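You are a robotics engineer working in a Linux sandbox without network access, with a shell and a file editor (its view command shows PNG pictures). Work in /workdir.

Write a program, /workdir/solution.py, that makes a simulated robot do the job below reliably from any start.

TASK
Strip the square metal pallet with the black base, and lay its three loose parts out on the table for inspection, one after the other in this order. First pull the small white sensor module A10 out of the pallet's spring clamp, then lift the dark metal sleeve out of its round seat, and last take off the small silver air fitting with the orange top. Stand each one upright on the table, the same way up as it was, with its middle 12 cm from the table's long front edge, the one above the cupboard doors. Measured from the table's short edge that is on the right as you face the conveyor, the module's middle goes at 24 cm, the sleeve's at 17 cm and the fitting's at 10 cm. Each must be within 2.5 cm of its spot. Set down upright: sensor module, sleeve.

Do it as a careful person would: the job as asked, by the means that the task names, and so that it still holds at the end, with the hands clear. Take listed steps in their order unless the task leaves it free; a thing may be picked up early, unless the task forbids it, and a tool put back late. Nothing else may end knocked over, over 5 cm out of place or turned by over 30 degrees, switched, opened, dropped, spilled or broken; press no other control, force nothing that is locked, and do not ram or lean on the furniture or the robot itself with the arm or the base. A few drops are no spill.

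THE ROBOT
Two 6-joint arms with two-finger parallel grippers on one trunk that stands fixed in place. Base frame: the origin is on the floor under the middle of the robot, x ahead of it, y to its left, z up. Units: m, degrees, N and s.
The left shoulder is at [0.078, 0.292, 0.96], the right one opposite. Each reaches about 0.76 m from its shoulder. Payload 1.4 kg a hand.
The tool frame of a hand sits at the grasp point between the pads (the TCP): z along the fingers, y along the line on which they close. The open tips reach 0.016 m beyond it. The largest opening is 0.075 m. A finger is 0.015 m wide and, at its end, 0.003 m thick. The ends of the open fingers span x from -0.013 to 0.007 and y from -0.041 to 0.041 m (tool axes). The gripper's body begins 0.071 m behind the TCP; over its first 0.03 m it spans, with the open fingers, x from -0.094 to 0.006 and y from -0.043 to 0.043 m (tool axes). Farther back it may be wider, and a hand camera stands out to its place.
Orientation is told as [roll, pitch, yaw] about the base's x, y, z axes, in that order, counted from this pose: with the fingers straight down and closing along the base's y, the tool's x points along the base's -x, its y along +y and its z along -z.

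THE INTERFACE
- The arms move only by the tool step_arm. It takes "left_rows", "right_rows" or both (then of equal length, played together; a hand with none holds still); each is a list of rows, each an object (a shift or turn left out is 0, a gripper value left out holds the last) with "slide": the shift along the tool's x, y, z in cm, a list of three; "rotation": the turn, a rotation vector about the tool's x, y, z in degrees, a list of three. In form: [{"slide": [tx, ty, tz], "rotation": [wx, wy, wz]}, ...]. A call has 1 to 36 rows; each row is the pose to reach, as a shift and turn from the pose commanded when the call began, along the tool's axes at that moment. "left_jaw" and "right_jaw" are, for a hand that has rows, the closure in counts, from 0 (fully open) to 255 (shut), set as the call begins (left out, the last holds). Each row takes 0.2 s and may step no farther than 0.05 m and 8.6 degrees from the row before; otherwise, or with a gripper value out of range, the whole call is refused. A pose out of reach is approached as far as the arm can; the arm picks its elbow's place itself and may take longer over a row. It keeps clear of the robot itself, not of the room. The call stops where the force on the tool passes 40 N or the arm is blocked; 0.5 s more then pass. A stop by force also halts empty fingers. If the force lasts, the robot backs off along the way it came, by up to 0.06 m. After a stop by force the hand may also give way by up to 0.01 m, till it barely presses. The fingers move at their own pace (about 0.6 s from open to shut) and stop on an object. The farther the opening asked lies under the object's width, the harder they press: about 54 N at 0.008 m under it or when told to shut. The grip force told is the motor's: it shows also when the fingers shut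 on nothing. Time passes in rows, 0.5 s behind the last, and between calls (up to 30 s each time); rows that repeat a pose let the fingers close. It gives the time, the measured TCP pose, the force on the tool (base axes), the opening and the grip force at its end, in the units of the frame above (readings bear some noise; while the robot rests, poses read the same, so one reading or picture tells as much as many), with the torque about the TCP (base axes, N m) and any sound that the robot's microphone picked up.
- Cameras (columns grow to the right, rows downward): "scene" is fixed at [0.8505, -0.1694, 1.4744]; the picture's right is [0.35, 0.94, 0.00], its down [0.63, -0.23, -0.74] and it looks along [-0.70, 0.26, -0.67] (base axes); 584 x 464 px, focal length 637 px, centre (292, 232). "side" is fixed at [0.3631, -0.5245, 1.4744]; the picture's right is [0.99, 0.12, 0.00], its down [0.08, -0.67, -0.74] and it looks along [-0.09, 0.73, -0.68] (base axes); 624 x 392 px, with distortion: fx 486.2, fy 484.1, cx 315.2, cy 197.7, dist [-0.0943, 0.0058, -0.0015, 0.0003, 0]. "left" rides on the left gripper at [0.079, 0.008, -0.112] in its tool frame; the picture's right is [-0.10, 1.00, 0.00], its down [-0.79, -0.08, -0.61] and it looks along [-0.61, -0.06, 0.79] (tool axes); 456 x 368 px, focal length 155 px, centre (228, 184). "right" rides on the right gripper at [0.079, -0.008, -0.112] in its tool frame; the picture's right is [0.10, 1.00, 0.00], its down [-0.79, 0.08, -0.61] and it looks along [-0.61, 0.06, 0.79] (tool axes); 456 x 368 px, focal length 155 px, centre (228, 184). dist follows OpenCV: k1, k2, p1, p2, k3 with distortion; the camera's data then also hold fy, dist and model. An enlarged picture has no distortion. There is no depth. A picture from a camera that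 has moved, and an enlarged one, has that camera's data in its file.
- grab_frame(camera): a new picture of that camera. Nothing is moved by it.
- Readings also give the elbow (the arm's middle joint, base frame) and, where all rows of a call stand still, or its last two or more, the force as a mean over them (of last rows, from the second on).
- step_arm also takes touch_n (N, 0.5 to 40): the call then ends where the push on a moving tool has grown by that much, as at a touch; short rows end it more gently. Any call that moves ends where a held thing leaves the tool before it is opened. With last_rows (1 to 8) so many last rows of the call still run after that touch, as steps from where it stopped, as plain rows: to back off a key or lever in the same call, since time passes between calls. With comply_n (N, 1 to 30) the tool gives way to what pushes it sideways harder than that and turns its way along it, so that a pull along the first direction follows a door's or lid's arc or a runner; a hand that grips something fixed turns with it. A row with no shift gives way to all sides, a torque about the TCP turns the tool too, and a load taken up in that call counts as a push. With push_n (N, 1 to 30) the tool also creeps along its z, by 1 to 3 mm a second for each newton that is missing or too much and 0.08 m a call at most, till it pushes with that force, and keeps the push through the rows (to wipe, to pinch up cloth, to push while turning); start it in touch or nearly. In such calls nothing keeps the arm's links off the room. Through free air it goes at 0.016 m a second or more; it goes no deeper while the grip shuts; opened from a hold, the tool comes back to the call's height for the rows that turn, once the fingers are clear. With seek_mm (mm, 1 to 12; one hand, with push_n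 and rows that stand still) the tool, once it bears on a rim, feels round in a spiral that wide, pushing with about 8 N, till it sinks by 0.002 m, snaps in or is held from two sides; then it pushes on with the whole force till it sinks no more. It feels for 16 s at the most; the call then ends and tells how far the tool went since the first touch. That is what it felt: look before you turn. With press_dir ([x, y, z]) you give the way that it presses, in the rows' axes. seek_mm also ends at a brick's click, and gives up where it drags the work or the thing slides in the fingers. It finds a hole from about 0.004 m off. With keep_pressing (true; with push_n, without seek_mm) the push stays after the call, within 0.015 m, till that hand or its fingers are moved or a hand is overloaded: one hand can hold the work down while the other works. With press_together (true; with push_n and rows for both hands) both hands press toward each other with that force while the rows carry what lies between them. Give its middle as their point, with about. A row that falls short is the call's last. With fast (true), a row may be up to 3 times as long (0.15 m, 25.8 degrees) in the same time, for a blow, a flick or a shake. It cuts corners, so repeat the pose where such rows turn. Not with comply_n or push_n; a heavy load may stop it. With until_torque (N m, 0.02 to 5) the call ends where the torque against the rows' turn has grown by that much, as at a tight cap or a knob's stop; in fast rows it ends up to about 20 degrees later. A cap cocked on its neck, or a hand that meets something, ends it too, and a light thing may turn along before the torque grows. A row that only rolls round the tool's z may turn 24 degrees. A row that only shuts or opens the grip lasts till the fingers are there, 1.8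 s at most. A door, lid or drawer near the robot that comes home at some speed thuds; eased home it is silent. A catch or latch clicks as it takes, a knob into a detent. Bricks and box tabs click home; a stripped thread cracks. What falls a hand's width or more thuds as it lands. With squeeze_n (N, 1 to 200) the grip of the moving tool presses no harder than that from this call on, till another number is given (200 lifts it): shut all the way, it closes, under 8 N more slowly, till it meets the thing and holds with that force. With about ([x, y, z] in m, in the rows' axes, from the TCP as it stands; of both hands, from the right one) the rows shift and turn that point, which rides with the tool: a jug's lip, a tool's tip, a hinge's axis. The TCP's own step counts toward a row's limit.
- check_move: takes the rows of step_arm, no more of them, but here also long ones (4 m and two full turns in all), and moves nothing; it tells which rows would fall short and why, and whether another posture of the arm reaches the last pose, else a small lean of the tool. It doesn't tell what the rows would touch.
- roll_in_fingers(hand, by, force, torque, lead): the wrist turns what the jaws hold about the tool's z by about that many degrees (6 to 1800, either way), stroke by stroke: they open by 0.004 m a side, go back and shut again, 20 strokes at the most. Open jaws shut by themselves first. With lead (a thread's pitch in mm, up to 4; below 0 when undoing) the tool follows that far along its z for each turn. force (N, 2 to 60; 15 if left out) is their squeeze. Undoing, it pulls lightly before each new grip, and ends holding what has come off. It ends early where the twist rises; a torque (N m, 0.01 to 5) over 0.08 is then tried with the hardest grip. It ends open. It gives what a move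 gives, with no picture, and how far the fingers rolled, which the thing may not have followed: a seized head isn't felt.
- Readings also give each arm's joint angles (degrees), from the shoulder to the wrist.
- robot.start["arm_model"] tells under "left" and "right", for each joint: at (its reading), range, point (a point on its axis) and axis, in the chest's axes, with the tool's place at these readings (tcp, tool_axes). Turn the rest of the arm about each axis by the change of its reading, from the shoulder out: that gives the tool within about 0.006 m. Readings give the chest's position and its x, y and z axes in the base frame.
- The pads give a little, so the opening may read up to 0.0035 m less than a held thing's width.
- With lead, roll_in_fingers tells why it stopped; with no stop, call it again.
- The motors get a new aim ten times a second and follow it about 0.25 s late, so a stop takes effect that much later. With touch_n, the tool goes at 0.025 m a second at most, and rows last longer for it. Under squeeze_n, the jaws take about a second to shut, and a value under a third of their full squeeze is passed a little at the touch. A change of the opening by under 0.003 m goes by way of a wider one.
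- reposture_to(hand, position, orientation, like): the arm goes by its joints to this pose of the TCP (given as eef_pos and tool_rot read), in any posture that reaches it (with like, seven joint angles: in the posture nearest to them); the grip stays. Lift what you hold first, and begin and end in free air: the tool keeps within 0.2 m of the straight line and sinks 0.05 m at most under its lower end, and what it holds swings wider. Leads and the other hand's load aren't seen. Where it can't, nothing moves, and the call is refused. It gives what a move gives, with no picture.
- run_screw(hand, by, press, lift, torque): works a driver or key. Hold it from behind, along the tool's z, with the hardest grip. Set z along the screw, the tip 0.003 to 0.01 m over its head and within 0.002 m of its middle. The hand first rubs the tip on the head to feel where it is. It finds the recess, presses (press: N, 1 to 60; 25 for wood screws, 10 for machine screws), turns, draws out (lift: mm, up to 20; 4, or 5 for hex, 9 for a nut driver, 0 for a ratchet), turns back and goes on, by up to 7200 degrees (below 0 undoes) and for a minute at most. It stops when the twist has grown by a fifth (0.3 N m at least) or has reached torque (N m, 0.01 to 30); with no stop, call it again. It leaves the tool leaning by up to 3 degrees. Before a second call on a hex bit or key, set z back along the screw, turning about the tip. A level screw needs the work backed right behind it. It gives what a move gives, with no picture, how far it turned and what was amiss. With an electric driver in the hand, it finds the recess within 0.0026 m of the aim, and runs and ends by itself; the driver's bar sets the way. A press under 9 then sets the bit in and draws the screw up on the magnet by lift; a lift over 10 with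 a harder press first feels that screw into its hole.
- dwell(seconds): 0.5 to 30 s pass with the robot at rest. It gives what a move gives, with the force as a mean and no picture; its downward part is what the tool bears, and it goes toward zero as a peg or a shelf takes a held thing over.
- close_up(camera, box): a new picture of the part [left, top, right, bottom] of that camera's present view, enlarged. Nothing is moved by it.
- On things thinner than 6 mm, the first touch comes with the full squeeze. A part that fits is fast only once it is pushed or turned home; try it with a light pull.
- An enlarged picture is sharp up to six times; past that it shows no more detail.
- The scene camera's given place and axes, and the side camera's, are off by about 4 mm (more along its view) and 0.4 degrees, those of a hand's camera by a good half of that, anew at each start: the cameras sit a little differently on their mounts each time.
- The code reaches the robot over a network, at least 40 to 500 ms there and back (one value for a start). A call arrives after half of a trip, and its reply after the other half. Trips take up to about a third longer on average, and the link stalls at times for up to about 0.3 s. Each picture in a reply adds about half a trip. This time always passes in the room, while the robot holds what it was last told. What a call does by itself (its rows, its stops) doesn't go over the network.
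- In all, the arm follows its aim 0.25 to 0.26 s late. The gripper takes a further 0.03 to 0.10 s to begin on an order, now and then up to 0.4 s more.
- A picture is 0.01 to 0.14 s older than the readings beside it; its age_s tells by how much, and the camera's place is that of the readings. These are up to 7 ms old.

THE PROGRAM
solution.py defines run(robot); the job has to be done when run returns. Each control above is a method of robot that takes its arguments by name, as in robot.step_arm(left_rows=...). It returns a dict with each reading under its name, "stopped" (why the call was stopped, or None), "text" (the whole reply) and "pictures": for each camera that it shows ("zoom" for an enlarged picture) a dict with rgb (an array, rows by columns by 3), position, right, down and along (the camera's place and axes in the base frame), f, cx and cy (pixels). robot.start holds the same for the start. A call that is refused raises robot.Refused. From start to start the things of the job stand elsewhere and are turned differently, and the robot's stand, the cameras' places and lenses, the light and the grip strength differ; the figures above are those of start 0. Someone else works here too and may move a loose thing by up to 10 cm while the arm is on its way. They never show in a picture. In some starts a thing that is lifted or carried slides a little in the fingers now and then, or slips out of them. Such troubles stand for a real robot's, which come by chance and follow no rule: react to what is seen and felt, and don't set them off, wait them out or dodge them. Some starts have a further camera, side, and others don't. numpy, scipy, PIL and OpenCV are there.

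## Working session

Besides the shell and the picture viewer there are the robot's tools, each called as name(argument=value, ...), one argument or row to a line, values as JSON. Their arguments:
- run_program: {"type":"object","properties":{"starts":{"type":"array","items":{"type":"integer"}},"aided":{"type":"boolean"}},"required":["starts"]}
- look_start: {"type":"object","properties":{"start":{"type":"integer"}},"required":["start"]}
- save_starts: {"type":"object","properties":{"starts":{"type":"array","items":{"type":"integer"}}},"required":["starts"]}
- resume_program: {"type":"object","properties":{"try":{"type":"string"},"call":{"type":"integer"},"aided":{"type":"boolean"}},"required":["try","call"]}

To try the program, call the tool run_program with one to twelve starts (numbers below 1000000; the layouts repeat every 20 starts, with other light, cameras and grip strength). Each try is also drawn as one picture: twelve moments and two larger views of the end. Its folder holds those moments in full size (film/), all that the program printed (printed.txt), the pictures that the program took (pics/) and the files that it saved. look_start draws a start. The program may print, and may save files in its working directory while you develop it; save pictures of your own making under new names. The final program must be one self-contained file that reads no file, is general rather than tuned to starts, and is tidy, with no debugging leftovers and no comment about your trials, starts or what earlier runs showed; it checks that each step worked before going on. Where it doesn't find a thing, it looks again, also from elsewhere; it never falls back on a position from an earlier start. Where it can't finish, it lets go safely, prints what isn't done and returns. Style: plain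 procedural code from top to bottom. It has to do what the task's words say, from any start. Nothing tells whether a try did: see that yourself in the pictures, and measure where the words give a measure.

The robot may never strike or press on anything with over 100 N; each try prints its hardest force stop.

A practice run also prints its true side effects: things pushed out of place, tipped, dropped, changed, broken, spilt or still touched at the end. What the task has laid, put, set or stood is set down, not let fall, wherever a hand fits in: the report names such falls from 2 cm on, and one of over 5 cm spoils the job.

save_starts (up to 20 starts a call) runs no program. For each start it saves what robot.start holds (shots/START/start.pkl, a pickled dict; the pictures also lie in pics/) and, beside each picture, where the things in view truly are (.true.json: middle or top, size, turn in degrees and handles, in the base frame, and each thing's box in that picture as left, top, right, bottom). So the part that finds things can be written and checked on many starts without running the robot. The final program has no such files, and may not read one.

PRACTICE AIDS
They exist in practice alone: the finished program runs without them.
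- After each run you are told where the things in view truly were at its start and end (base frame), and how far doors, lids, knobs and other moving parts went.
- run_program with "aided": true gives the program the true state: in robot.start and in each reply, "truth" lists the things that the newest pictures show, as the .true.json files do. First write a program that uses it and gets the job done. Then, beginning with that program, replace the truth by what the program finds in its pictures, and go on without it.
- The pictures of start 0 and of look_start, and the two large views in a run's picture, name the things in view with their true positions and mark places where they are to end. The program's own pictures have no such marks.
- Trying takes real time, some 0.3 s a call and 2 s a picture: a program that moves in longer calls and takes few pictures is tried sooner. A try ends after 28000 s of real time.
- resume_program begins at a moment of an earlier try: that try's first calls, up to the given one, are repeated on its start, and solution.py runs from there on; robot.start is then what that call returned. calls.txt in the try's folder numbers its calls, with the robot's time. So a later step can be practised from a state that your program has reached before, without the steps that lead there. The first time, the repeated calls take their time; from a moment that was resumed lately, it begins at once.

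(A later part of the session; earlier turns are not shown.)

run_program(
  starts=[1013,2474,3595,14816,25937,67058,138179,249290,450311,661432,772553,983664],
)

```text
start 1013: the program ran to its end; ended at 214 s after 124 calls; force stops 0; side effects: none; picture: runs/020_start1013/film.png
truly, at the start (base frame, m): sensor module middle [0.38, 0.096, 0.872], turned -90.0 degrees; machine table front strip top [0.368, 0.85, 0.8], turned -90.0 degrees; worn lens sleeve middle [0.431, 0.112, 0.858], turned -90.0 degrees; air fitting middle [0.46, 0.15, 0.857], turned -90.0 degrees; nest jaw middle [0.39, 0.065, 0.852], slid to 0.0004 (shut 0.0, open 0.006); test button middle [0.542, 0.495, 0.843], slid to -0.0 (shut 0.0, open 0.003); return button middle [0.544, 0.398, 0.855], slid to -0.0 (shut 0.0, open 0.003); feed button middle [0.544, 0.345, 0.855], slid to -0.0 (shut 0.0, open 0.003); workpiece pallet middle [0.41, 0.1, 0.835], turned -90.0 degrees; start button middle [0.542, -0.125, 0.853], slid to -0.0 (shut 0.0, open 0.003); timer dial middle [0.544, -0.03, 0.859], turned to -60.0 degrees (shut -60.0, open 60.0); nest switch middle [0.595, 0.4, 0.861], turned to 0.0 degrees (shut 0.0, open 90.0); emergency stop button middle [0.56, 0.278, 0.881], slid to 0.0 (shut 0.0, open 0.007); curing box middle [0.615, -0.075, 0.828], turned -90.0 degrees; tester hood middle [0.668, 0.545, 0.868], turned to -0.0 degrees (shut 0.0, open 105.0); curing box lid middle [0.649, -0.075, 0.884], turned to -0.0 degrees (shut 0.0, open 105.0)
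truly, at the end (base frame, m): sensor module middle [0.363, -0.029, 0.814], turned -140.0 degrees; machine table front strip top [0.368, 0.85, 0.8], turned -90.0 degrees; worn lens sleeve middle [0.364, -0.1, 0.811], turned -116.0 degrees; air fitting middle [0.364, -0.171, 0.81], turned -120.0 degrees; nest jaw middle [0.39, 0.065, 0.852], slid to -0.0 (shut 0.0, open 0.006); workpiece pallet middle [0.41, 0.1, 0.835], turned -90.0 degrees; timer dial middle [0.544, -0.03, 0.859], turned to -60.0 degrees (shut -60.0, open 60.0); start button middle [0.542, -0.125, 0.853], slid to -0.0 (shut 0.0, open 0.003); curing box middle [0.615, -0.075, 0.828], turned -90.0 degrees; red reject box middle [0.584, 0.075, 0.817], turned -93.0 degrees; curing box lid middle [0.649, -0.075, 0.884], turned to -0.0 degrees (shut 0.0, open 105.0); green pass box middle [0.58, 0.175, 0.817], turned -88.0 degrees; curing box cord middle [0.671, -0.202, 0.823]
truly, parts that move: nest jaw slides from 0 (shut) to 6 (open) mm: 0.4 at the start, -0 to 0.6 on the way, -0 at the end; test button slides from 0 (shut) to 3 (open) mm: -0 at the start, -0 to -0 on the way, -0 at the end; return button slides from 0 (shut) to 3 (open) mm: -0 at the start, -0 to -0 on the way, -0 at the end; feed button slides from 0 (shut) to 3 (open) mm: -0 at the start, -0 to -0 on the way, -0 at the end; start button slides from 0 (shut) to 3 (open) mm: -0 at the start, -0 to -0 on the way, -0 at the end; timer dial turns from -60 (shut) to 60 (open) degrees: -60 at the start, -60 to -60 on the way, -60 at the end; nest switch turns from 0 (shut) to 90 (open) degrees: 0 at the start, 0 to 0 on the way, 0 at the end; emergency stop button slides from 0 (shut) to 7 (open) mm: 0 at the start, 0 to 0 on the way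, 0 at the end
All three parts stand on their spots.

start 2474: the program ran to its end; ended at 187 s after 122 calls; force stops 0; side effects: none; picture: runs/020_start2474/film.png
truly, at the start (base frame, m): sensor module middle [0.43, 0.096, 0.872], turned -90.0 degrees; machine table front strip top [0.418, 0.85, 0.8], turned -90.0 degrees; worn lens sleeve middle [0.481, 0.112, 0.858], turned -90.0 degrees; air fitting middle [0.51, 0.15, 0.857], turned -90.0 degrees; nest jaw middle [0.44, 0.065, 0.852], slid to 0.0004 (shut 0.0, open 0.006); start button middle [0.592, -0.125, 0.853], slid to -0.0 (shut 0.0, open 0.003); workpiece pallet middle [0.46, 0.1, 0.835], turned -90.0 degrees; timer dial middle [0.594, -0.03, 0.859], turned to -60.0 degrees (shut -60.0, open 60.0); trim dial middle [0.6, 0.582, 0.849], turned to 0.0 degrees (shut -90.0, open 90.0); curing box middle [0.665, -0.075, 0.828], turned -90.0 degrees; curing box lid middle [0.699, -0.075, 0.884], turned to -0.0 degrees (shut 0.0, open 105.0); nest switch middle [0.645, 0.4, 0.861], turned to 0.0 degrees (shut 0.0, open 90.0); emergency stop button middle [0.61, 0.278, 0.881], slid to 0.0 (shut 0.0, open 0.007); red reject box middle [0.634, 0.075, 0.817], turned -93.0 degrees; curing box cord middle [0.721, -0.202, 0.823]
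truly, at the end (base frame, m): sensor module middle [0.413, -0.029, 0.814], turned -130.0 degrees; machine table front strip top [0.418, 0.85, 0.8], turned -90.0 degrees; worn lens sleeve middle [0.412, -0.099, 0.811], turned -117.0 degrees; air fitting middle [0.413, -0.171, 0.81], turned -111.0 degrees; nest jaw middle [0.44, 0.065, 0.852], slid to -0.0 (shut 0.0, open 0.006); workpiece pallet middle [0.46, 0.1, 0.835], turned -90.0 degrees; timer dial middle [0.594, -0.03, 0.859], turned to -60.0 degrees (shut -60.0, open 60.0); start button middle [0.592, -0.125, 0.853], slid to -0.0 (shut 0.0, open 0.003); curing box middle [0.665, -0.075, 0.828], turned -90.0 degrees; red reject box middle [0.634, 0.075, 0.817], turned -93.0 degrees; curing box lid middle [0.699, -0.075, 0.884], turned to -0.0 degrees (shut 0.0, open 105.0); green pass box middle [0.63, 0.175, 0.817], turned -88.0 degrees; curing box cord middle [0.721, -0.202, 0.823]; emergency stop button middle [0.61, 0.278, 0.881], slid to 0.0 (shut 0.0, open 0.007)
truly, parts that move: nest jaw slides from 0 (shut) to 6 (open) mm: 0.4 at the start, -0 to 0.6 on the way, -0 at the end; start button slides from 0 (shut) to 3 (open) mm: -0 at the start, -0 to -0 on the way, -0 at the end; timer dial turns from -60 (shut) to 60 (open) degrees: -60 at the start, -60 to -60 on the way, -60 at the end; trim dial turns from -90 (shut) to 90 (open) degrees: 0 at the start, 0 to 0 on the way, 0 at the end; curing box lid turns from 0 (shut) to 105 (open) degrees: -0 at the start, -0 to -0 on the way, -0 at the end; nest switch turns from 0 (shut) to 90 (open) degrees: 0 at the start, 0 to 0 on the way, 0 at the end; emergency stop button slides from 0 (shut) to 7 (open) mm: 0 at the start, 0 to 0 on the way, 0 at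 the end; test button slides from 0 (shut) to 3 (open) mm: -0 at the start, -0 to -0 on the way, -0 at the end
All three parts stand on their spots.

start 3595: the program ran to its end; ended at 198 s after 130 calls; force stops 0; side effects: none; picture: runs/020_start3595/film.png
truly, at the start (base frame, m): sensor module middle [0.38, 0.096, 0.872], turned -90.0 degrees; machine table front strip top [0.368, 0.85, 0.8], turned -90.0 degrees; worn lens sleeve middle [0.431, 0.112, 0.858], turned -90.0 degrees; air fitting middle [0.46, 0.15, 0.857], turned -90.0 degrees; nest jaw middle [0.39, 0.065, 0.852], slid to 0.0004 (shut 0.0, open 0.006); workpiece pallet middle [0.41, 0.1, 0.835], turned -90.0 degrees; start button middle [0.542, -0.125, 0.853], slid to -0.0 (shut 0.0, open 0.003); timer dial middle [0.544, -0.03, 0.859], turned to -60.0 degrees (shut -60.0, open 60.0); emergency stop button middle [0.56, 0.278, 0.881], slid to 0.0 (shut 0.0, open 0.007); green pass box middle [0.58, 0.175, 0.817], turned -88.0 degrees; red reject box middle [0.584, 0.075, 0.817], turned -93.0 degrees; curing box middle [0.615, -0.075, 0.828], turned -90.0 degrees; feed button middle [0.544, 0.345, 0.855], slid to -0.0 (shut 0.0, open 0.003); curing box lid middle [0.649, -0.075, 0.884], turned to -0.0 degrees (shut 0.0, open 105.0); return button middle [0.544, 0.398, 0.855], slid to -0.0 (shut 0.0, open 0.003); main switch middle [0.65, 0.278, 0.862], turned to 90.0 degrees (shut 0.0, open 90.0)
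truly, at the end (base frame, m): sensor module middle [0.361, -0.03, 0.814], turned -139.0 degrees; machine table front strip top [0.368, 0.85, 0.8], turned -90.0 degrees; worn lens sleeve middle [0.36, -0.1, 0.811], turned -114.0 degrees; air fitting middle [0.362, -0.172, 0.81], turned -120.0 degrees; nest jaw middle [0.39, 0.065, 0.852], slid to -0.0 (shut 0.0, open 0.006); workpiece pallet middle [0.41, 0.1, 0.835], turned -90.0 degrees; timer dial middle [0.544, -0.03, 0.859], turned to -60.0 degrees (shut -60.0, open 60.0); start button middle [0.542, -0.125, 0.853], slid to -0.0 (shut 0.0, open 0.003); curing box middle [0.615, -0.075, 0.828], turned -90.0 degrees; red reject box middle [0.584, 0.075, 0.817], turned -93.0 degrees; curing box lid middle [0.649, -0.075, 0.884], turned to -0.0 degrees (shut 0.0, open 105.0); green pass box middle [0.58, 0.175, 0.817], turned -88.0 degrees; curing box cord middle [0.671, -0.202, 0.823]
truly, parts that move: nest jaw slides from 0 (shut) to 6 (open) mm: 0.4 at the start, -0 to 0.6 on the way, -0 at the end; start button slides from 0 (shut) to 3 (open) mm: -0 at the start, -0 to -0 on the way, -0 at the end; timer dial turns from -60 (shut) to 60 (open) degrees: -60 at the start, -60 to -60 on the way, -60 at the end; emergency stop button slides from 0 (shut) to 7 (open) mm: 0 at the start, 0 to 0 on the way, 0 at the end; feed button slides from 0 (shut) to 3 (open) mm: -0 at the start, -0 to -0 on the way, -0 at the end; curing box lid turns from 0 (shut) to 105 (open) degrees: -0 at the start, -0 to -0 on the way, -0 at the end; return button slides from 0 (shut) to 3 (open) mm: -0 at the start, -0 to -0 on the way, -0 at the end; main switch turns from 0 (shut) to 90 (open) degrees: 90 at the start, 90 to 90 on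 the way, 90 at the end
All three parts stand on their spots.

start 14816: the program ran to its end; ended at 188 s after 136 calls; force stops 0; side effects: none; picture: runs/020_start14816/film.png
truly, at the start (base frame, m): sensor module middle [0.43, 0.096, 0.872], turned -90.0 degrees; worn lens sleeve middle [0.481, 0.112, 0.858], turned -90.0 degrees; air fitting middle [0.51, 0.15, 0.857], turned -90.0 degrees; nest jaw middle [0.44, 0.065, 0.852], slid to 0.0004 (shut 0.0, open 0.006); workpiece pallet middle [0.46, 0.1, 0.835], turned -90.0 degrees; start button middle [0.592, -0.125, 0.853], slid to -0.0 (shut 0.0, open 0.003); timer dial middle [0.594, -0.03, 0.859], turned to -60.0 degrees (shut -60.0, open 60.0); emergency stop button middle [0.61, 0.278, 0.881], slid to 0.0 (shut 0.0, open 0.007); green pass box middle [0.63, 0.175, 0.817], turned -88.0 degrees; red reject box middle [0.634, 0.075, 0.817], turned -93.0 degrees; curing box middle [0.665, -0.075, 0.828], turned -90.0 degrees; return button middle [0.594, 0.398, 0.855], slid to -0.0 (shut 0.0, open 0.003); curing box lid middle [0.699, -0.075, 0.884], turned to -0.0 degrees (shut 0.0, open 105.0); main switch middle [0.7, 0.278, 0.862], turned to 90.0 degrees (shut 0.0, open 90.0)
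truly, at the end (base frame, m): sensor module middle [0.412, -0.029, 0.814], turned -129.0 degrees; worn lens sleeve middle [0.413, -0.1, 0.811], turned -113.0 degrees; air fitting middle [0.413, -0.171, 0.81], turned -109.0 degrees; nest jaw middle [0.44, 0.065, 0.852], slid to -0.0 (shut 0.0, open 0.006); workpiece pallet middle [0.46, 0.1, 0.835], turned -90.0 degrees; timer dial middle [0.594, -0.03, 0.859], turned to -60.0 degrees (shut -60.0, open 60.0); start button middle [0.592, -0.125, 0.853], slid to -0.0 (shut 0.0, open 0.003); curing box middle [0.665, -0.075, 0.828], turned -90.0 degrees; red reject box middle [0.634, 0.075, 0.817], turned -93.0 degrees; curing box lid middle [0.699, -0.075, 0.884], turned to -0.0 degrees (shut 0.0, open 105.0); green pass box middle [0.63, 0.175, 0.817], turned -88.0 degrees; curing box cord middle [0.721, -0.202, 0.823]
truly, parts that move: nest jaw slides from 0 (shut) to 6 (open) mm: 0.4 at the start, -0 to 0.6 on the way, -0 at the end; start button slides from 0 (shut) to 3 (open) mm: -0 at the start, -0 to -0 on the way, -0 at the end; timer dial turns from -60 (shut) to 60 (open) degrees: -60 at the start, -60 to -60 on the way, -60 at the end; emergency stop button slides from 0 (shut) to 7 (open) mm: 0 at the start, 0 to 0 on the way, 0 at the end; return button slides from 0 (shut) to 3 (open) mm: -0 at the start, -0 to -0 on the way, -0 at the end; curing box lid turns from 0 (shut) to 105 (open) degrees: -0 at the start, -0 to -0 on the way, -0 at the end; main switch turns from 0 (shut) to 90 (open) degrees: 90 at the start, 90 to 90 on the way, 90 at the end; test button slides from 0 (shut) to 3 (open) mm: -0 at the start, -0 to -0 on the way, -0 at the end
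All three parts stand on their spots.

start 25937: the program ran to its end; ended at 180 s after 121 calls; force stops 0; side effects: none; picture: runs/020_start25937/film.png
truly, at the start (base frame, m): sensor module middle [0.38, 0.096, 0.872], turned -90.0 degrees; machine table front strip top [0.368, 0.85, 0.8], turned -90.0 degrees; worn lens sleeve middle [0.431, 0.112, 0.858], turned -90.0 degrees; air fitting middle [0.46, 0.15, 0.857], turned -90.0 degrees; nest jaw middle [0.39, 0.065, 0.852], slid to 0.0004 (shut 0.0, open 0.006); workpiece pallet middle [0.41, 0.1, 0.835], turned -90.0 degrees; start button middle [0.542, -0.125, 0.853], slid to -0.0 (shut 0.0, open 0.003); timer dial middle [0.544, -0.03, 0.859], turned to -60.0 degrees (shut -60.0, open 60.0); emergency stop button middle [0.56, 0.278, 0.881], slid to 0.0 (shut 0.0, open 0.007); green pass box middle [0.58, 0.175, 0.817], turned -88.0 degrees; red reject box middle [0.584, 0.075, 0.817], turned -93.0 degrees; feed button middle [0.544, 0.345, 0.855], slid to -0.0 (shut 0.0, open 0.003); curing box middle [0.615, -0.075, 0.828], turned -90.0 degrees; curing box lid middle [0.649, -0.075, 0.884], turned to -0.0 degrees (shut 0.0, open 105.0); return button middle [0.544, 0.398, 0.855], slid to -0.0 (shut 0.0, open 0.003); main switch middle [0.65, 0.278, 0.862], turned to 90.0 degrees (shut 0.0, open 90.0)
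truly, at the end (base frame, m): sensor module middle [0.362, -0.033, 0.814], turned -140.0 degrees; machine table front strip top [0.368, 0.85, 0.8], turned -90.0 degrees; worn lens sleeve middle [0.363, -0.104, 0.811], turned -113.0 degrees; air fitting middle [0.364, -0.175, 0.81], turned -120.0 degrees; nest jaw middle [0.39, 0.065, 0.852], slid to -0.0 (shut 0.0, open 0.006); workpiece pallet middle [0.41, 0.1, 0.835], turned -90.0 degrees; timer dial middle [0.544, -0.03, 0.859], turned to -60.0 degrees (shut -60.0, open 60.0); start button middle [0.542, -0.125, 0.853], slid to -0.0 (shut 0.0, open 0.003); curing box middle [0.615, -0.075, 0.828], turned -90.0 degrees; red reject box middle [0.584, 0.075, 0.817], turned -93.0 degrees; curing box lid middle [0.649, -0.075, 0.884], turned to -0.0 degrees (shut 0.0, open 105.0); green pass box middle [0.58, 0.175, 0.817], turned -88.0 degrees; curing box cord middle [0.671, -0.202, 0.823]
truly, parts that move: nest jaw slides from 0 (shut) to 6 (open) mm: 0.4 at the start, -0 to 0.6 on the way, -0 at the end; start button slides from 0 (shut) to 3 (open) mm: -0 at the start, -0 to -0 on the way, -0 at the end; timer dial turns from -60 (shut) to 60 (open) degrees: -60 at the start, -60 to -60 on the way, -60 at the end; emergency stop button slides from 0 (shut) to 7 (open) mm: 0 at the start, 0 to 0 on the way, 0 at the end; feed button slides from 0 (shut) to 3 (open) mm: -0 at the start, -0 to -0 on the way, -0 at the end; curing box lid turns from 0 (shut) to 105 (open) degrees: -0 at the start, -0 to -0 on the way, -0 at the end; return button slides from 0 (shut) to 3 (open) mm: -0 at the start, -0 to -0 on the way, -0 at the end; main switch turns from 0 (shut) to 90 (open) degrees: 90 at the start, 90 to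 90 on the way, 90 at the end
All three parts stand on their spots.

start 67058: the program ran to its end; ended at 177 s after 124 calls; force stops 0; side effects: none; picture: runs/020_start67058/film.png
truly, at the start (base frame, m): sensor module middle [0.43, 0.096, 0.872], turned -90.0 degrees; machine table front strip top [0.418, 0.85, 0.8], turned -90.0 degrees; worn lens sleeve middle [0.481, 0.112, 0.858], turned -90.0 degrees; air fitting middle [0.51, 0.15, 0.857], turned -90.0 degrees; nest jaw middle [0.44, 0.065, 0.852], slid to 0.0004 (shut 0.0, open 0.006); workpiece pallet middle [0.46, 0.1, 0.835], turned -90.0 degrees; start button middle [0.592, -0.125, 0.853], slid to -0.0 (shut 0.0, open 0.003); timer dial middle [0.594, -0.03, 0.859], turned to -60.0 degrees (shut -60.0, open 60.0); curing box middle [0.665, -0.075, 0.828], turned -90.0 degrees; feed button middle [0.594, 0.345, 0.855], slid to -0.0 (shut 0.0, open 0.003); trim dial middle [0.6, 0.582, 0.849], turned to 0.0 degrees (shut -90.0, open 90.0); curing box lid middle [0.699, -0.075, 0.884], turned to -0.0 degrees (shut 0.0, open 105.0); red reject box middle [0.634, 0.075, 0.817], turned -93.0 degrees; nest switch middle [0.645, 0.4, 0.861], turned to 0.0 degrees (shut 0.0, open 90.0); emergency stop button middle [0.61, 0.278, 0.881], slid to 0.0 (shut 0.0, open 0.007); curing box cord middle [0.721, -0.202, 0.823]
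truly, at the end (base frame, m): sensor module middle [0.413, -0.03, 0.814], turned -130.0 degrees; machine table front strip top [0.418, 0.85, 0.8], turned -90.0 degrees; worn lens sleeve middle [0.41, -0.102, 0.811], turned -112.0 degrees; air fitting middle [0.413, -0.173, 0.81], turned -109.0 degrees; nest jaw middle [0.44, 0.065, 0.852], slid to -0.0 (shut 0.0, open 0.006); workpiece pallet middle [0.46, 0.1, 0.835], turned -90.0 degrees; timer dial middle [0.594, -0.03, 0.859], turned to -60.0 degrees (shut -60.0, open 60.0); start button middle [0.592, -0.125, 0.853], slid to -0.0 (shut 0.0, open 0.003); curing box middle [0.665, -0.075, 0.828], turned -90.0 degrees; red reject box middle [0.634, 0.075, 0.817], turned -93.0 degrees; curing box lid middle [0.699, -0.075, 0.884], turned to -0.0 degrees (shut 0.0, open 105.0); green pass box middle [0.63, 0.175, 0.817], turned -88.0 degrees; curing box cord middle [0.721, -0.202, 0.823]
truly, parts that move: nest jaw slides from 0 (shut) to 6 (open) mm: 0.4 at the start, -0 to 0.6 on the way, -0 at the end; start button slides from 0 (shut) to 3 (open) mm: -0 at the start, -0 to -0 on the way, -0 at the end; timer dial turns from -60 (shut) to 60 (open) degrees: -60 at the start, -60 to -60 on the way, -60 at the end; feed button slides from 0 (shut) to 3 (open) mm: -0 at the start, -0 to -0 on the way, -0 at the end; trim dial turns from -90 (shut) to 90 (open) degrees: 0 at the start, 0 to 0 on the way, 0 at the end; curing box lid turns from 0 (shut) to 105 (open) degrees: -0 at the start, -0 to -0 on the way, -0 at the end; nest switch turns from 0 (shut) to 90 (open) degrees: 0 at the start, 0 to 0 on the way, 0 at the end; emergency stop button slides from 0 (shut) to 7 (open) mm: 0 at the start, 0 to 0 on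 the way, 0 at the end
All three parts stand on their spots.

start 138179: the program ran to its end; ended at 191 s after 124 calls; force stops 0; side effects: none; picture: runs/020_start138179/film.png
truly, at the start (base frame, m): sensor module middle [0.38, 0.096, 0.872], turned -90.0 degrees; worn lens sleeve middle [0.431, 0.112, 0.858], turned -90.0 degrees; air fitting middle [0.46, 0.15, 0.857], turned -90.0 degrees; nest jaw middle [0.39, 0.065, 0.852], slid to 0.0004 (shut 0.0, open 0.006); workpiece pallet middle [0.41, 0.1, 0.835], turned -90.0 degrees; emergency stop button middle [0.56, 0.278, 0.881], slid to 0.0 (shut 0.0, open 0.007); timer dial middle [0.544, -0.03, 0.859], turned to -60.0 degrees (shut -60.0, open 60.0); green pass box middle [0.58, 0.175, 0.817], turned -88.0 degrees; start button middle [0.542, -0.125, 0.853], slid to -0.0 (shut 0.0, open 0.003); red reject box middle [0.584, 0.075, 0.817], turned -93.0 degrees; feed button middle [0.544, 0.345, 0.855], slid to -0.0 (shut 0.0, open 0.003); return button middle [0.544, 0.398, 0.855], slid to -0.0 (shut 0.0, open 0.003); curing box middle [0.615, -0.075, 0.828], turned -90.0 degrees; curing box lid middle [0.649, -0.075, 0.884], turned to -0.0 degrees (shut 0.0, open 105.0); test button middle [0.542, 0.495, 0.843], slid to -0.0 (shut 0.0, open 0.003)
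truly, at the end (base frame, m): sensor module middle [0.361, -0.028, 0.814], turned -140.0 degrees; worn lens sleeve middle [0.362, -0.098, 0.811], turned -117.0 degrees; air fitting middle [0.362, -0.171, 0.81], turned -120.0 degrees; nest jaw middle [0.39, 0.065, 0.852], slid to -0.0 (shut 0.0, open 0.006); workpiece pallet middle [0.41, 0.1, 0.835], turned -90.0 degrees; timer dial middle [0.544, -0.03, 0.859], turned to -60.0 degrees (shut -60.0, open 60.0); start button middle [0.542, -0.125, 0.853], slid to -0.0 (shut 0.0, open 0.003); curing box middle [0.615, -0.075, 0.828], turned -90.0 degrees; red reject box middle [0.584, 0.075, 0.817], turned -93.0 degrees; curing box lid middle [0.649, -0.075, 0.884], turned to -0.0 degrees (shut 0.0, open 105.0); green pass box middle [0.58, 0.175, 0.817], turned -88.0 degrees; curing box cord middle [0.671, -0.202, 0.823]; emergency stop button middle [0.56, 0.278, 0.881], slid to 0.0 (shut 0.0, open 0.007)
truly, parts that move: nest jaw slides from 0 (shut) to 6 (open) mm: 0.4 at the start, -0 to 0.6 on the way, -0 at the end; emergency stop button slides from 0 (shut) to 7 (open) mm: 0 at the start, 0 to 0 on the way, 0 at the end; timer dial turns from -60 (shut) to 60 (open) degrees: -60 at the start, -60 to -60 on the way, -60 at the end; start button slides from 0 (shut) to 3 (open) mm: -0 at the start, -0 to -0 on the way, -0 at the end; feed button slides from 0 (shut) to 3 (open) mm: -0 at the start, -0 to -0 on the way, -0 at the end; return button slides from 0 (shut) to 3 (open) mm: -0 at the start, -0 to -0 on the way, -0 at the end; curing box lid turns from 0 (shut) to 105 (open) degrees: -0 at the start, -0 to -0 on the way, -0 at the end; test button slides from 0 (shut) to 3 (open) mm: -0 at the start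, -0 to -0 on the way, -0 at the end
All three parts stand on their spots.

start 249290: the program ran to its end; ended at 183 s after 129 calls; force stops 0; side effects: none; picture: runs/020_start249290/film.png
truly, at the start (base frame, m): sensor module middle [0.43, 0.096, 0.872], turned -90.0 degrees; machine table front strip top [0.418, 0.85, 0.8], turned -90.0 degrees; worn lens sleeve middle [0.481, 0.112, 0.858], turned -90.0 degrees; air fitting middle [0.51, 0.15, 0.857], turned -90.0 degrees; nest jaw middle [0.44, 0.065, 0.852], slid to 0.0004 (shut 0.0, open 0.006); workpiece pallet middle [0.46, 0.1, 0.835], turned -90.0 degrees; test button middle [0.592, 0.495, 0.843], slid to -0.0 (shut 0.0, open 0.003); return button middle [0.594, 0.398, 0.855], slid to -0.0 (shut 0.0, open 0.003); store button middle [0.592, 0.528, 0.843], slid to -0.0 (shut 0.0, open 0.003); start button middle [0.592, -0.125, 0.853], slid to -0.0 (shut 0.0, open 0.003); timer dial middle [0.594, -0.03, 0.859], turned to -60.0 degrees (shut -60.0, open 60.0); feed button middle [0.594, 0.345, 0.855], slid to -0.0 (shut 0.0, open 0.003); trim dial middle [0.6, 0.582, 0.849], turned to 0.0 degrees (shut -90.0, open 90.0); nest switch middle [0.645, 0.4, 0.861], turned to 0.0 degrees (shut 0.0, open 90.0); emergency stop button middle [0.61, 0.278, 0.881], slid to 0.0 (shut 0.0, open 0.007); sensor module middle [0.62, 0.673, 0.819], turned -89.0 degrees
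truly, at the end (base frame, m): sensor module middle [0.411, -0.029, 0.814], turned -130.0 degrees; machine table front strip top [0.418, 0.85, 0.8], turned -90.0 degrees; worn lens sleeve middle [0.414, -0.1, 0.811], turned -118.0 degrees; air fitting middle [0.415, -0.171, 0.81], turned -111.0 degrees; nest jaw middle [0.44, 0.066, 0.852], slid to -0.0 (shut 0.0, open 0.006); workpiece pallet middle [0.46, 0.1, 0.835], turned -90.0 degrees; timer dial middle [0.594, -0.03, 0.859], turned to -60.0 degrees (shut -60.0, open 60.0); start button middle [0.592, -0.125, 0.853], slid to -0.0 (shut 0.0, open 0.003); curing box middle [0.665, -0.075, 0.828], turned -90.0 degrees; red reject box middle [0.634, 0.075, 0.817], turned -93.0 degrees; curing box lid middle [0.699, -0.075, 0.884], turned to -0.0 degrees (shut 0.0, open 105.0); green pass box middle [0.63, 0.175, 0.817], turned -88.0 degrees; curing box cord middle [0.721, -0.202, 0.823]
truly, parts that move: nest jaw slides from 0 (shut) to 6 (open) mm: 0.4 at the start, -0 to 0.6 on the way, -0 at the end; test button slides from 0 (shut) to 3 (open) mm: -0 at the start, -0 to -0 on the way, -0 at the end; return button slides from 0 (shut) to 3 (open) mm: -0 at the start, -0 to -0 on the way, -0 at the end; store button slides from 0 (shut) to 3 (open) mm: -0 at the start, -0 to -0 on the way, -0 at the end; start button slides from 0 (shut) to 3 (open) mm: -0 at the start, -0 to -0 on the way, -0 at the end; timer dial turns from -60 (shut) to 60 (open) degrees: -60 at the start, -60 to -60 on the way, -60 at the end; feed button slides from 0 (shut) to 3 (open) mm: -0 at the start, -0 to -0 on the way, -0 at the end; trim dial turns from -90 (shut) to 90 (open) degrees: 0 at the start, 0 to 0 on the way, 0 at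 the end
All three parts stand on their spots.

start 450311: the program ran to its end; ended at 177 s after 123 calls; force stops 0; side effects: none; picture: runs/020_start450311/film.png
truly, at the start (base frame, m): sensor module middle [0.38, 0.096, 0.872], turned -90.0 degrees; machine table front strip top [0.368, 0.85, 0.8], turned -90.0 degrees; worn lens sleeve middle [0.431, 0.112, 0.858], turned -90.0 degrees; air fitting middle [0.46, 0.15, 0.857], turned -90.0 degrees; nest jaw middle [0.39, 0.065, 0.852], slid to 0.0004 (shut 0.0, open 0.006); workpiece pallet middle [0.41, 0.1, 0.835], turned -90.0 degrees; start button middle [0.542, -0.125, 0.853], slid to -0.0 (shut 0.0, open 0.003); timer dial middle [0.544, -0.03, 0.859], turned to -60.0 degrees (shut -60.0, open 60.0); emergency stop button middle [0.56, 0.278, 0.881], slid to 0.0 (shut 0.0, open 0.007); green pass box middle [0.58, 0.175, 0.817], turned -88.0 degrees; curing box middle [0.615, -0.075, 0.828], turned -90.0 degrees; feed button middle [0.544, 0.345, 0.855], slid to -0.0 (shut 0.0, open 0.003); red reject box middle [0.584, 0.075, 0.817], turned -93.0 degrees; curing box lid middle [0.649, -0.075, 0.884], turned to -0.0 degrees (shut 0.0, open 105.0); return button middle [0.544, 0.398, 0.855], slid to -0.0 (shut 0.0, open 0.003); main switch middle [0.65, 0.278, 0.862], turned to 90.0 degrees (shut 0.0, open 90.0)
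truly, at the end (base frame, m): sensor module middle [0.364, -0.031, 0.814], turned -140.0 degrees; machine table front strip top [0.368, 0.85, 0.8], turned -90.0 degrees; worn lens sleeve middle [0.364, -0.103, 0.811], turned -111.0 degrees; air fitting middle [0.363, -0.173, 0.81], turned -120.0 degrees; nest jaw middle [0.39, 0.065, 0.852], slid to -0.0 (shut 0.0, open 0.006); workpiece pallet middle [0.41, 0.1, 0.835], turned -90.0 degrees; timer dial middle [0.544, -0.03, 0.859], turned to -60.0 degrees (shut -60.0, open 60.0); start button middle [0.542, -0.125, 0.853], slid to -0.0 (shut 0.0, open 0.003); curing box middle [0.615, -0.075, 0.828], turned -90.0 degrees; red reject box middle [0.584, 0.075, 0.817], turned -93.0 degrees; curing box lid middle [0.649, -0.075, 0.884], turned to -0.0 degrees (shut 0.0, open 105.0); green pass box middle [0.58, 0.175, 0.817], turned -88.0 degrees; emergency stop button middle [0.56, 0.278, 0.881], slid to 0.0 (shut 0.0, open 0.007)
truly, parts that move: nest jaw slides from 0 (shut) to 6 (open) mm: 0.4 at the start, -0 to 0.6 on the way, -0 at the end; start button slides from 0 (shut) to 3 (open) mm: -0 at the start, -0 to -0 on the way, -0 at the end; timer dial turns from -60 (shut) to 60 (open) degrees: -60 at the start, -60 to -60 on the way, -60 at the end; emergency stop button slides from 0 (shut) to 7 (open) mm: 0 at the start, 0 to 0 on the way, 0 at the end; feed button slides from 0 (shut) to 3 (open) mm: -0 at the start, -0 to -0 on the way, -0 at the end; curing box lid turns from 0 (shut) to 105 (open) degrees: -0 at the start, -0 to -0 on the way, -0 at the end; return button slides from 0 (shut) to 3 (open) mm: -0 at the start, -0 to -0 on the way, -0 at the end; main switch turns from 0 (shut) to 90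 (open) degrees: 90 at the start, 90 to 90 on the way, 90 at the end
All three parts stand on their spots.

start 661432: the program ran to its end; ended at 212 s after 130 calls; force stops 0; side effects: none; picture: runs/020_start661432/film.png
truly, at the start (base frame, m): sensor module middle [0.43, 0.096, 0.872], turned -90.0 degrees; worn lens sleeve middle [0.481, 0.112, 0.858], turned -90.0 degrees; air fitting middle [0.51, 0.15, 0.857], turned -90.0 degrees; nest jaw middle [0.44, 0.065, 0.852], slid to 0.0004 (shut 0.0, open 0.006); workpiece pallet middle [0.46, 0.1, 0.835], turned -90.0 degrees; emergency stop button middle [0.61, 0.278, 0.881], slid to 0.0 (shut 0.0, open 0.007); feed button middle [0.594, 0.345, 0.855], slid to -0.0 (shut 0.0, open 0.003); start button middle [0.592, -0.125, 0.853], slid to -0.0 (shut 0.0, open 0.003); timer dial middle [0.594, -0.03, 0.859], turned to -60.0 degrees (shut -60.0, open 60.0); green pass box middle [0.63, 0.175, 0.817], turned -88.0 degrees; red reject box middle [0.634, 0.075, 0.817], turned -93.0 degrees; return button middle [0.594, 0.398, 0.855], slid to -0.0 (shut 0.0, open 0.003); main switch middle [0.7, 0.278, 0.862], turned to 90.0 degrees (shut 0.0, open 90.0); nest switch middle [0.645, 0.4, 0.861], turned to 0.0 degrees (shut 0.0, open 90.0); curing box middle [0.665, -0.075, 0.828], turned -90.0 degrees
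truly, at the end (base frame, m): sensor module middle [0.408, -0.027, 0.814], turned -130.0 degrees; worn lens sleeve middle [0.406, -0.096, 0.811], turned -121.0 degrees; air fitting middle [0.406, -0.171, 0.81], turned -109.0 degrees; nest jaw middle [0.44, 0.065, 0.852], slid to -0.0 (shut 0.0, open 0.006); workpiece pallet middle [0.46, 0.1, 0.835], turned -90.0 degrees; timer dial middle [0.594, -0.03, 0.859], turned to -60.0 degrees (shut -60.0, open 60.0); start button middle [0.592, -0.125, 0.853], slid to -0.0 (shut 0.0, open 0.003); curing box middle [0.665, -0.075, 0.828], turned -90.0 degrees; red reject box middle [0.634, 0.075, 0.817], turned -93.0 degrees; curing box lid middle [0.699, -0.075, 0.884], turned to -0.0 degrees (shut 0.0, open 105.0); green pass box middle [0.63, 0.175, 0.817], turned -88.0 degrees; curing box cord middle [0.721, -0.202, 0.823]
truly, parts that move: nest jaw slides from 0 (shut) to 6 (open) mm: 0.4 at the start, -0 to 0.6 on the way, -0 at the end; emergency stop button slides from 0 (shut) to 7 (open) mm: 0 at the start, 0 to 0 on the way, 0 at the end; feed button slides from 0 (shut) to 3 (open) mm: -0 at the start, -0 to -0 on the way, -0 at the end; start button slides from 0 (shut) to 3 (open) mm: -0 at the start, -0 to -0 on the way, -0 at the end; timer dial turns from -60 (shut) to 60 (open) degrees: -60 at the start, -60 to -60 on the way, -60 at the end; return button slides from 0 (shut) to 3 (open) mm: -0 at the start, -0 to -0 on the way, -0 at the end; main switch turns from 0 (shut) to 90 (open) degrees: 90 at the start, 90 to 90 on the way, 90 at the end; nest switch turns from 0 (shut) to 90 (open) degrees: 0 at the start, 0 to 0 on the way, 0 at the end
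All three parts stand on their spots.

start 772553: the program ran to its end; ended at 181 s after 136 calls; force stops 0; side effects: none; picture: runs/020_start772553/film.png
truly, at the start (base frame, m): sensor module middle [0.38, 0.096, 0.872], turned -90.0 degrees; worn lens sleeve middle [0.431, 0.112, 0.858], turned -90.0 degrees; air fitting middle [0.46, 0.15, 0.857], turned -90.0 degrees; nest jaw middle [0.39, 0.065, 0.852], slid to 0.0004 (shut 0.0, open 0.006); workpiece pallet middle [0.41, 0.1, 0.835], turned -90.0 degrees; start button middle [0.542, -0.125, 0.853], slid to -0.0 (shut 0.0, open 0.003); timer dial middle [0.544, -0.03, 0.859], turned to -60.0 degrees (shut -60.0, open 60.0); emergency stop button middle [0.56, 0.278, 0.881], slid to 0.0 (shut 0.0, open 0.007); green pass box middle [0.58, 0.175, 0.817], turned -88.0 degrees; feed button middle [0.544, 0.345, 0.855], slid to -0.0 (shut 0.0, open 0.003); red reject box middle [0.584, 0.075, 0.817], turned -93.0 degrees; curing box middle [0.615, -0.075, 0.828], turned -90.0 degrees; curing box lid middle [0.649, -0.075, 0.884], turned to -0.0 degrees (shut 0.0, open 105.0); return button middle [0.544, 0.398, 0.855], slid to -0.0 (shut 0.0, open 0.003); main switch middle [0.65, 0.278, 0.862], turned to 90.0 degrees (shut 0.0, open 90.0); curing box cord middle [0.671, -0.202, 0.823]
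truly, at the end (base frame, m): sensor module middle [0.364, -0.029, 0.814], turned -139.0 degrees; worn lens sleeve middle [0.364, -0.1, 0.811], turned -111.0 degrees; air fitting middle [0.364, -0.17, 0.81], turned -119.0 degrees; nest jaw middle [0.39, 0.065, 0.852], slid to -0.0 (shut 0.0, open 0.006); workpiece pallet middle [0.41, 0.1, 0.835], turned -90.0 degrees; timer dial middle [0.544, -0.03, 0.859], turned to -60.0 degrees (shut -60.0, open 60.0); start button middle [0.542, -0.125, 0.853], slid to -0.0 (shut 0.0, open 0.003); curing box middle [0.615, -0.075, 0.828], turned -90.0 degrees; red reject box middle [0.584, 0.075, 0.817], turned -93.0 degrees; curing box lid middle [0.649, -0.075, 0.884], turned to -0.0 degrees (shut 0.0, open 105.0); green pass box middle [0.58, 0.175, 0.817], turned -88.0 degrees; curing box cord middle [0.671, -0.202, 0.823]; emergency stop button middle [0.56, 0.278, 0.881], slid to 0.0 (shut 0.0, open 0.007)
truly, parts that move: nest jaw slides from 0 (shut) to 6 (open) mm: 0.4 at the start, -0 to 0.6 on the way, -0 at the end; start button slides from 0 (shut) to 3 (open) mm: -0 at the start, -0 to -0 on the way, -0 at the end; timer dial turns from -60 (shut) to 60 (open) degrees: -60 at the start, -60 to -60 on the way, -60 at the end; emergency stop button slides from 0 (shut) to 7 (open) mm: 0 at the start, 0 to 0 on the way, 0 at the end; feed button slides from 0 (shut) to 3 (open) mm: -0 at the start, -0 to -0 on the way, -0 at the end; curing box lid turns from 0 (shut) to 105 (open) degrees: -0 at the start, -0 to -0 on the way, -0 at the end; return button slides from 0 (shut) to 3 (open) mm: -0 at the start, -0 to -0 on the way, -0 at the end; main switch turns from 0 (shut) to 90 (open) degrees: 90 at the start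, 90 to 90 on the way, 90 at the end
All three parts stand on their spots.

start 983664: the program ran to its end; ended at 212 s after 130 calls; force stops 0; side effects: none; picture: runs/020_start983664/film.png
truly, at the start (base frame, m): sensor module middle [0.43, 0.096, 0.872], turned -90.0 degrees; machine table front strip top [0.418, 0.85, 0.8], turned -90.0 degrees; worn lens sleeve middle [0.481, 0.112, 0.858], turned -90.0 degrees; air fitting middle [0.51, 0.15, 0.857], turned -90.0 degrees; nest jaw middle [0.44, 0.065, 0.852], slid to 0.0004 (shut 0.0, open 0.006); start button middle [0.592, -0.125, 0.853], slid to -0.0 (shut 0.0, open 0.003); workpiece pallet middle [0.46, 0.1, 0.835], turned -90.0 degrees; timer dial middle [0.594, -0.03, 0.859], turned to -60.0 degrees (shut -60.0, open 60.0); test button middle [0.592, 0.495, 0.843], slid to -0.0 (shut 0.0, open 0.003); return button middle [0.594, 0.398, 0.855], slid to -0.0 (shut 0.0, open 0.003); store button middle [0.592, 0.528, 0.843], slid to -0.0 (shut 0.0, open 0.003); feed button middle [0.594, 0.345, 0.855], slid to -0.0 (shut 0.0, open 0.003); trim dial middle [0.6, 0.582, 0.849], turned to 0.0 degrees (shut -90.0, open 90.0); curing box middle [0.665, -0.075, 0.828], turned -90.0 degrees; nest switch middle [0.645, 0.4, 0.861], turned to 0.0 degrees (shut 0.0, open 90.0); emergency stop button middle [0.61, 0.278, 0.881], slid to 0.0 (shut 0.0, open 0.007)
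truly, at the end (base frame, m): sensor module middle [0.411, -0.028, 0.814], turned -130.0 degrees; machine table front strip top [0.418, 0.85, 0.8], turned -90.0 degrees; worn lens sleeve middle [0.41, -0.097, 0.811], turned -129.0 degrees; air fitting middle [0.412, -0.167, 0.81], turned -110.0 degrees; nest jaw middle [0.44, 0.065, 0.852], slid to -0.0 (shut 0.0, open 0.006); workpiece pallet middle [0.46, 0.1, 0.835], turned -90.0 degrees; timer dial middle [0.594, -0.03, 0.859], turned to -60.0 degrees (shut -60.0, open 60.0); start button middle [0.592, -0.125, 0.853], slid to -0.0 (shut 0.0, open 0.003); curing box middle [0.665, -0.075, 0.828], turned -90.0 degrees; red reject box middle [0.634, 0.075, 0.817], turned -93.0 degrees; curing box lid middle [0.699, -0.075, 0.884], turned to -0.0 degrees (shut 0.0, open 105.0); green pass box middle [0.63, 0.175, 0.817], turned -88.0 degrees; curing box cord middle [0.721, -0.202, 0.823]
truly, parts that move: nest jaw slides from 0 (shut) to 6 (open) mm: 0.4 at the start, -0 to 0.6 on the way, -0 at the end; start button slides from 0 (shut) to 3 (open) mm: -0 at the start, -0 to -0 on the way, -0 at the end; timer dial turns from -60 (shut) to 60 (open) degrees: -60 at the start, -60 to -60 on the way, -60 at the end; test button slides from 0 (shut) to 3 (open) mm: -0 at the start, -0 to -0 on the way, -0 at the end; return button slides from 0 (shut) to 3 (open) mm: -0 at the start, -0 to -0 on the way, -0 at the end; store button slides from 0 (shut) to 3 (open) mm: -0 at the start, -0 to -0 on the way, -0 at the end; feed button slides from 0 (shut) to 3 (open) mm: -0 at the start, -0 to -0 on the way, -0 at the end; trim dial turns from -90 (shut) to 90 (open) degrees: 0 at the start, 0 to 0 on the way, 0 at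 the end
All three parts stand on their spots.
```

View /workdir/runs/020_start772553/film.png

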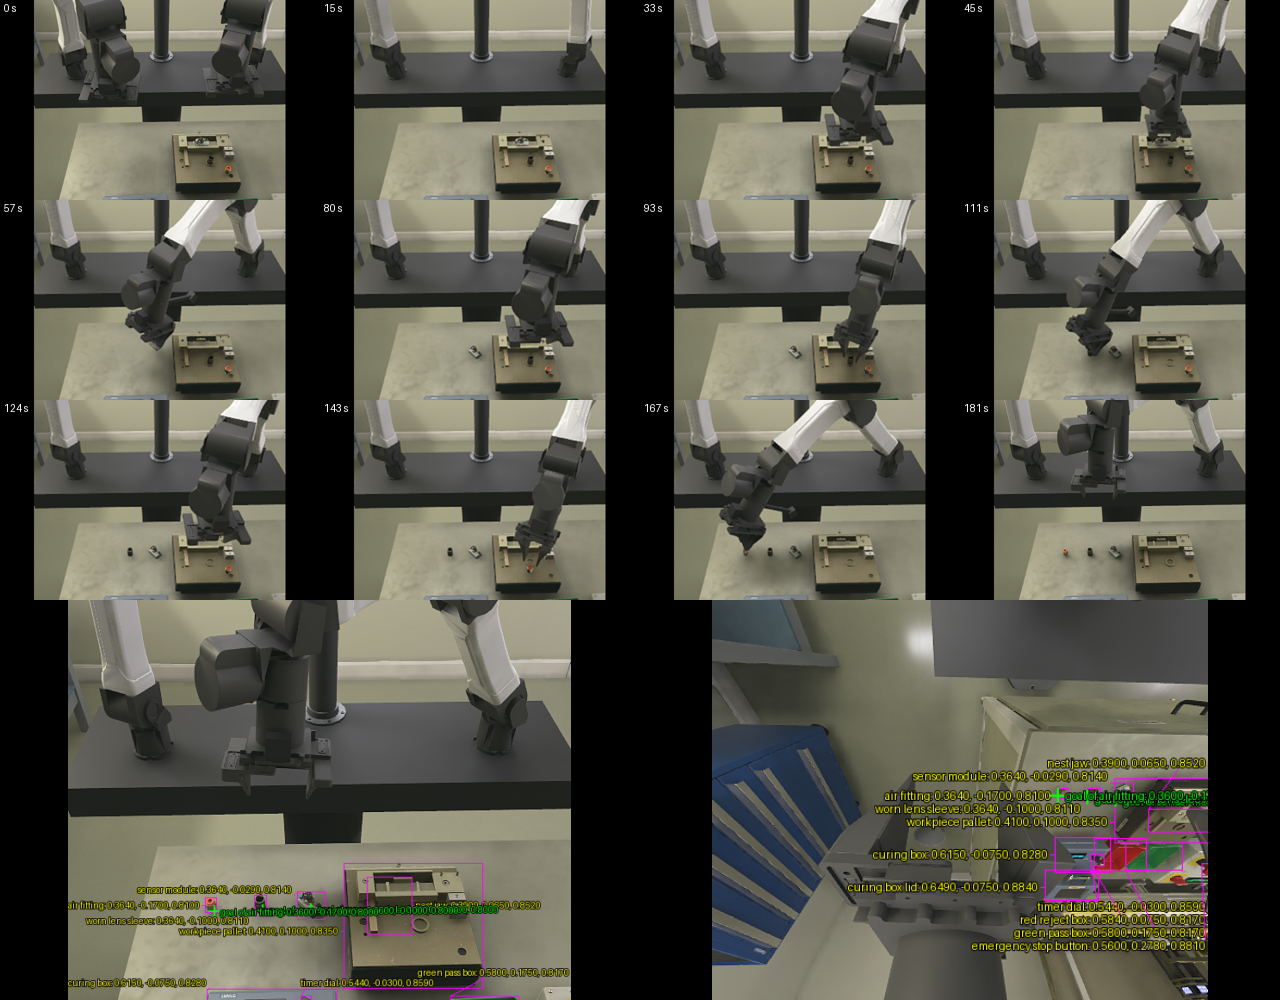

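```bash
cd /workdir; cmp solution.py final_a.py && cmp solution.py runs/020_start983664/solution.py && echo same; grep -n 'open(\|pickle\|truth\|import ' solution.py; grep -n '#' solution.py | grep -v -- '-----' | cut -c1-140
```

```text
same
6:from itertools import product
7:from types import SimpleNamespace
9:import cv2
10:import numpy as np
11:from scipy.spatial.transform import Rotation
98:# Each thing's frame has its origin under its middle and z up. The pallet's x runs from the clamp to the sleeve.
142:# Logarithms of red over green and of green over blue, their tolerance, and if it is lighter or darker than its ground.
146:# The outline of a finger as its hand's camera sees it: tool x, distance outward from the pad, tool z.
694:# Places to look from, counted from the pallet along the base's axes.
862:PINCH = np.array([-0.002, 0.0, 0.012])  # the place between the pads at which a part is held, in the tool's frame
866:# Where room is short, the fingers may lean and turn away from their usual pose by so many degrees.
869:# Places, counted from the table's corner, where a part can be stood for a while to take a better grip on it.
```

```bash
cd /workdir && md5sum solution.py final_a.py && find runs -maxdepth 2 \( -path '*019_*' -o -path '*020_*' \) -name 'solution.py' -exec md5sum {} + | awk '{print $1}' | sort | uniq -c; ls -d runs/019_* runs/020_* | wc -l; python -c "import ast;ast.parse(open('solution.py').read());print('parses')"; grep -nE "open\(|pickle|truth|imread|imwrite|np\.load|np\.save" solution.py || echo "no file access or truth use"
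```

```text
50fd8201c9731f09179ed72471089721  solution.py
50fd8201c9731f09179ed72471089721  final_a.py
     24 50fd8201c9731f09179ed72471089721
24
parses
no file access or truth use
```

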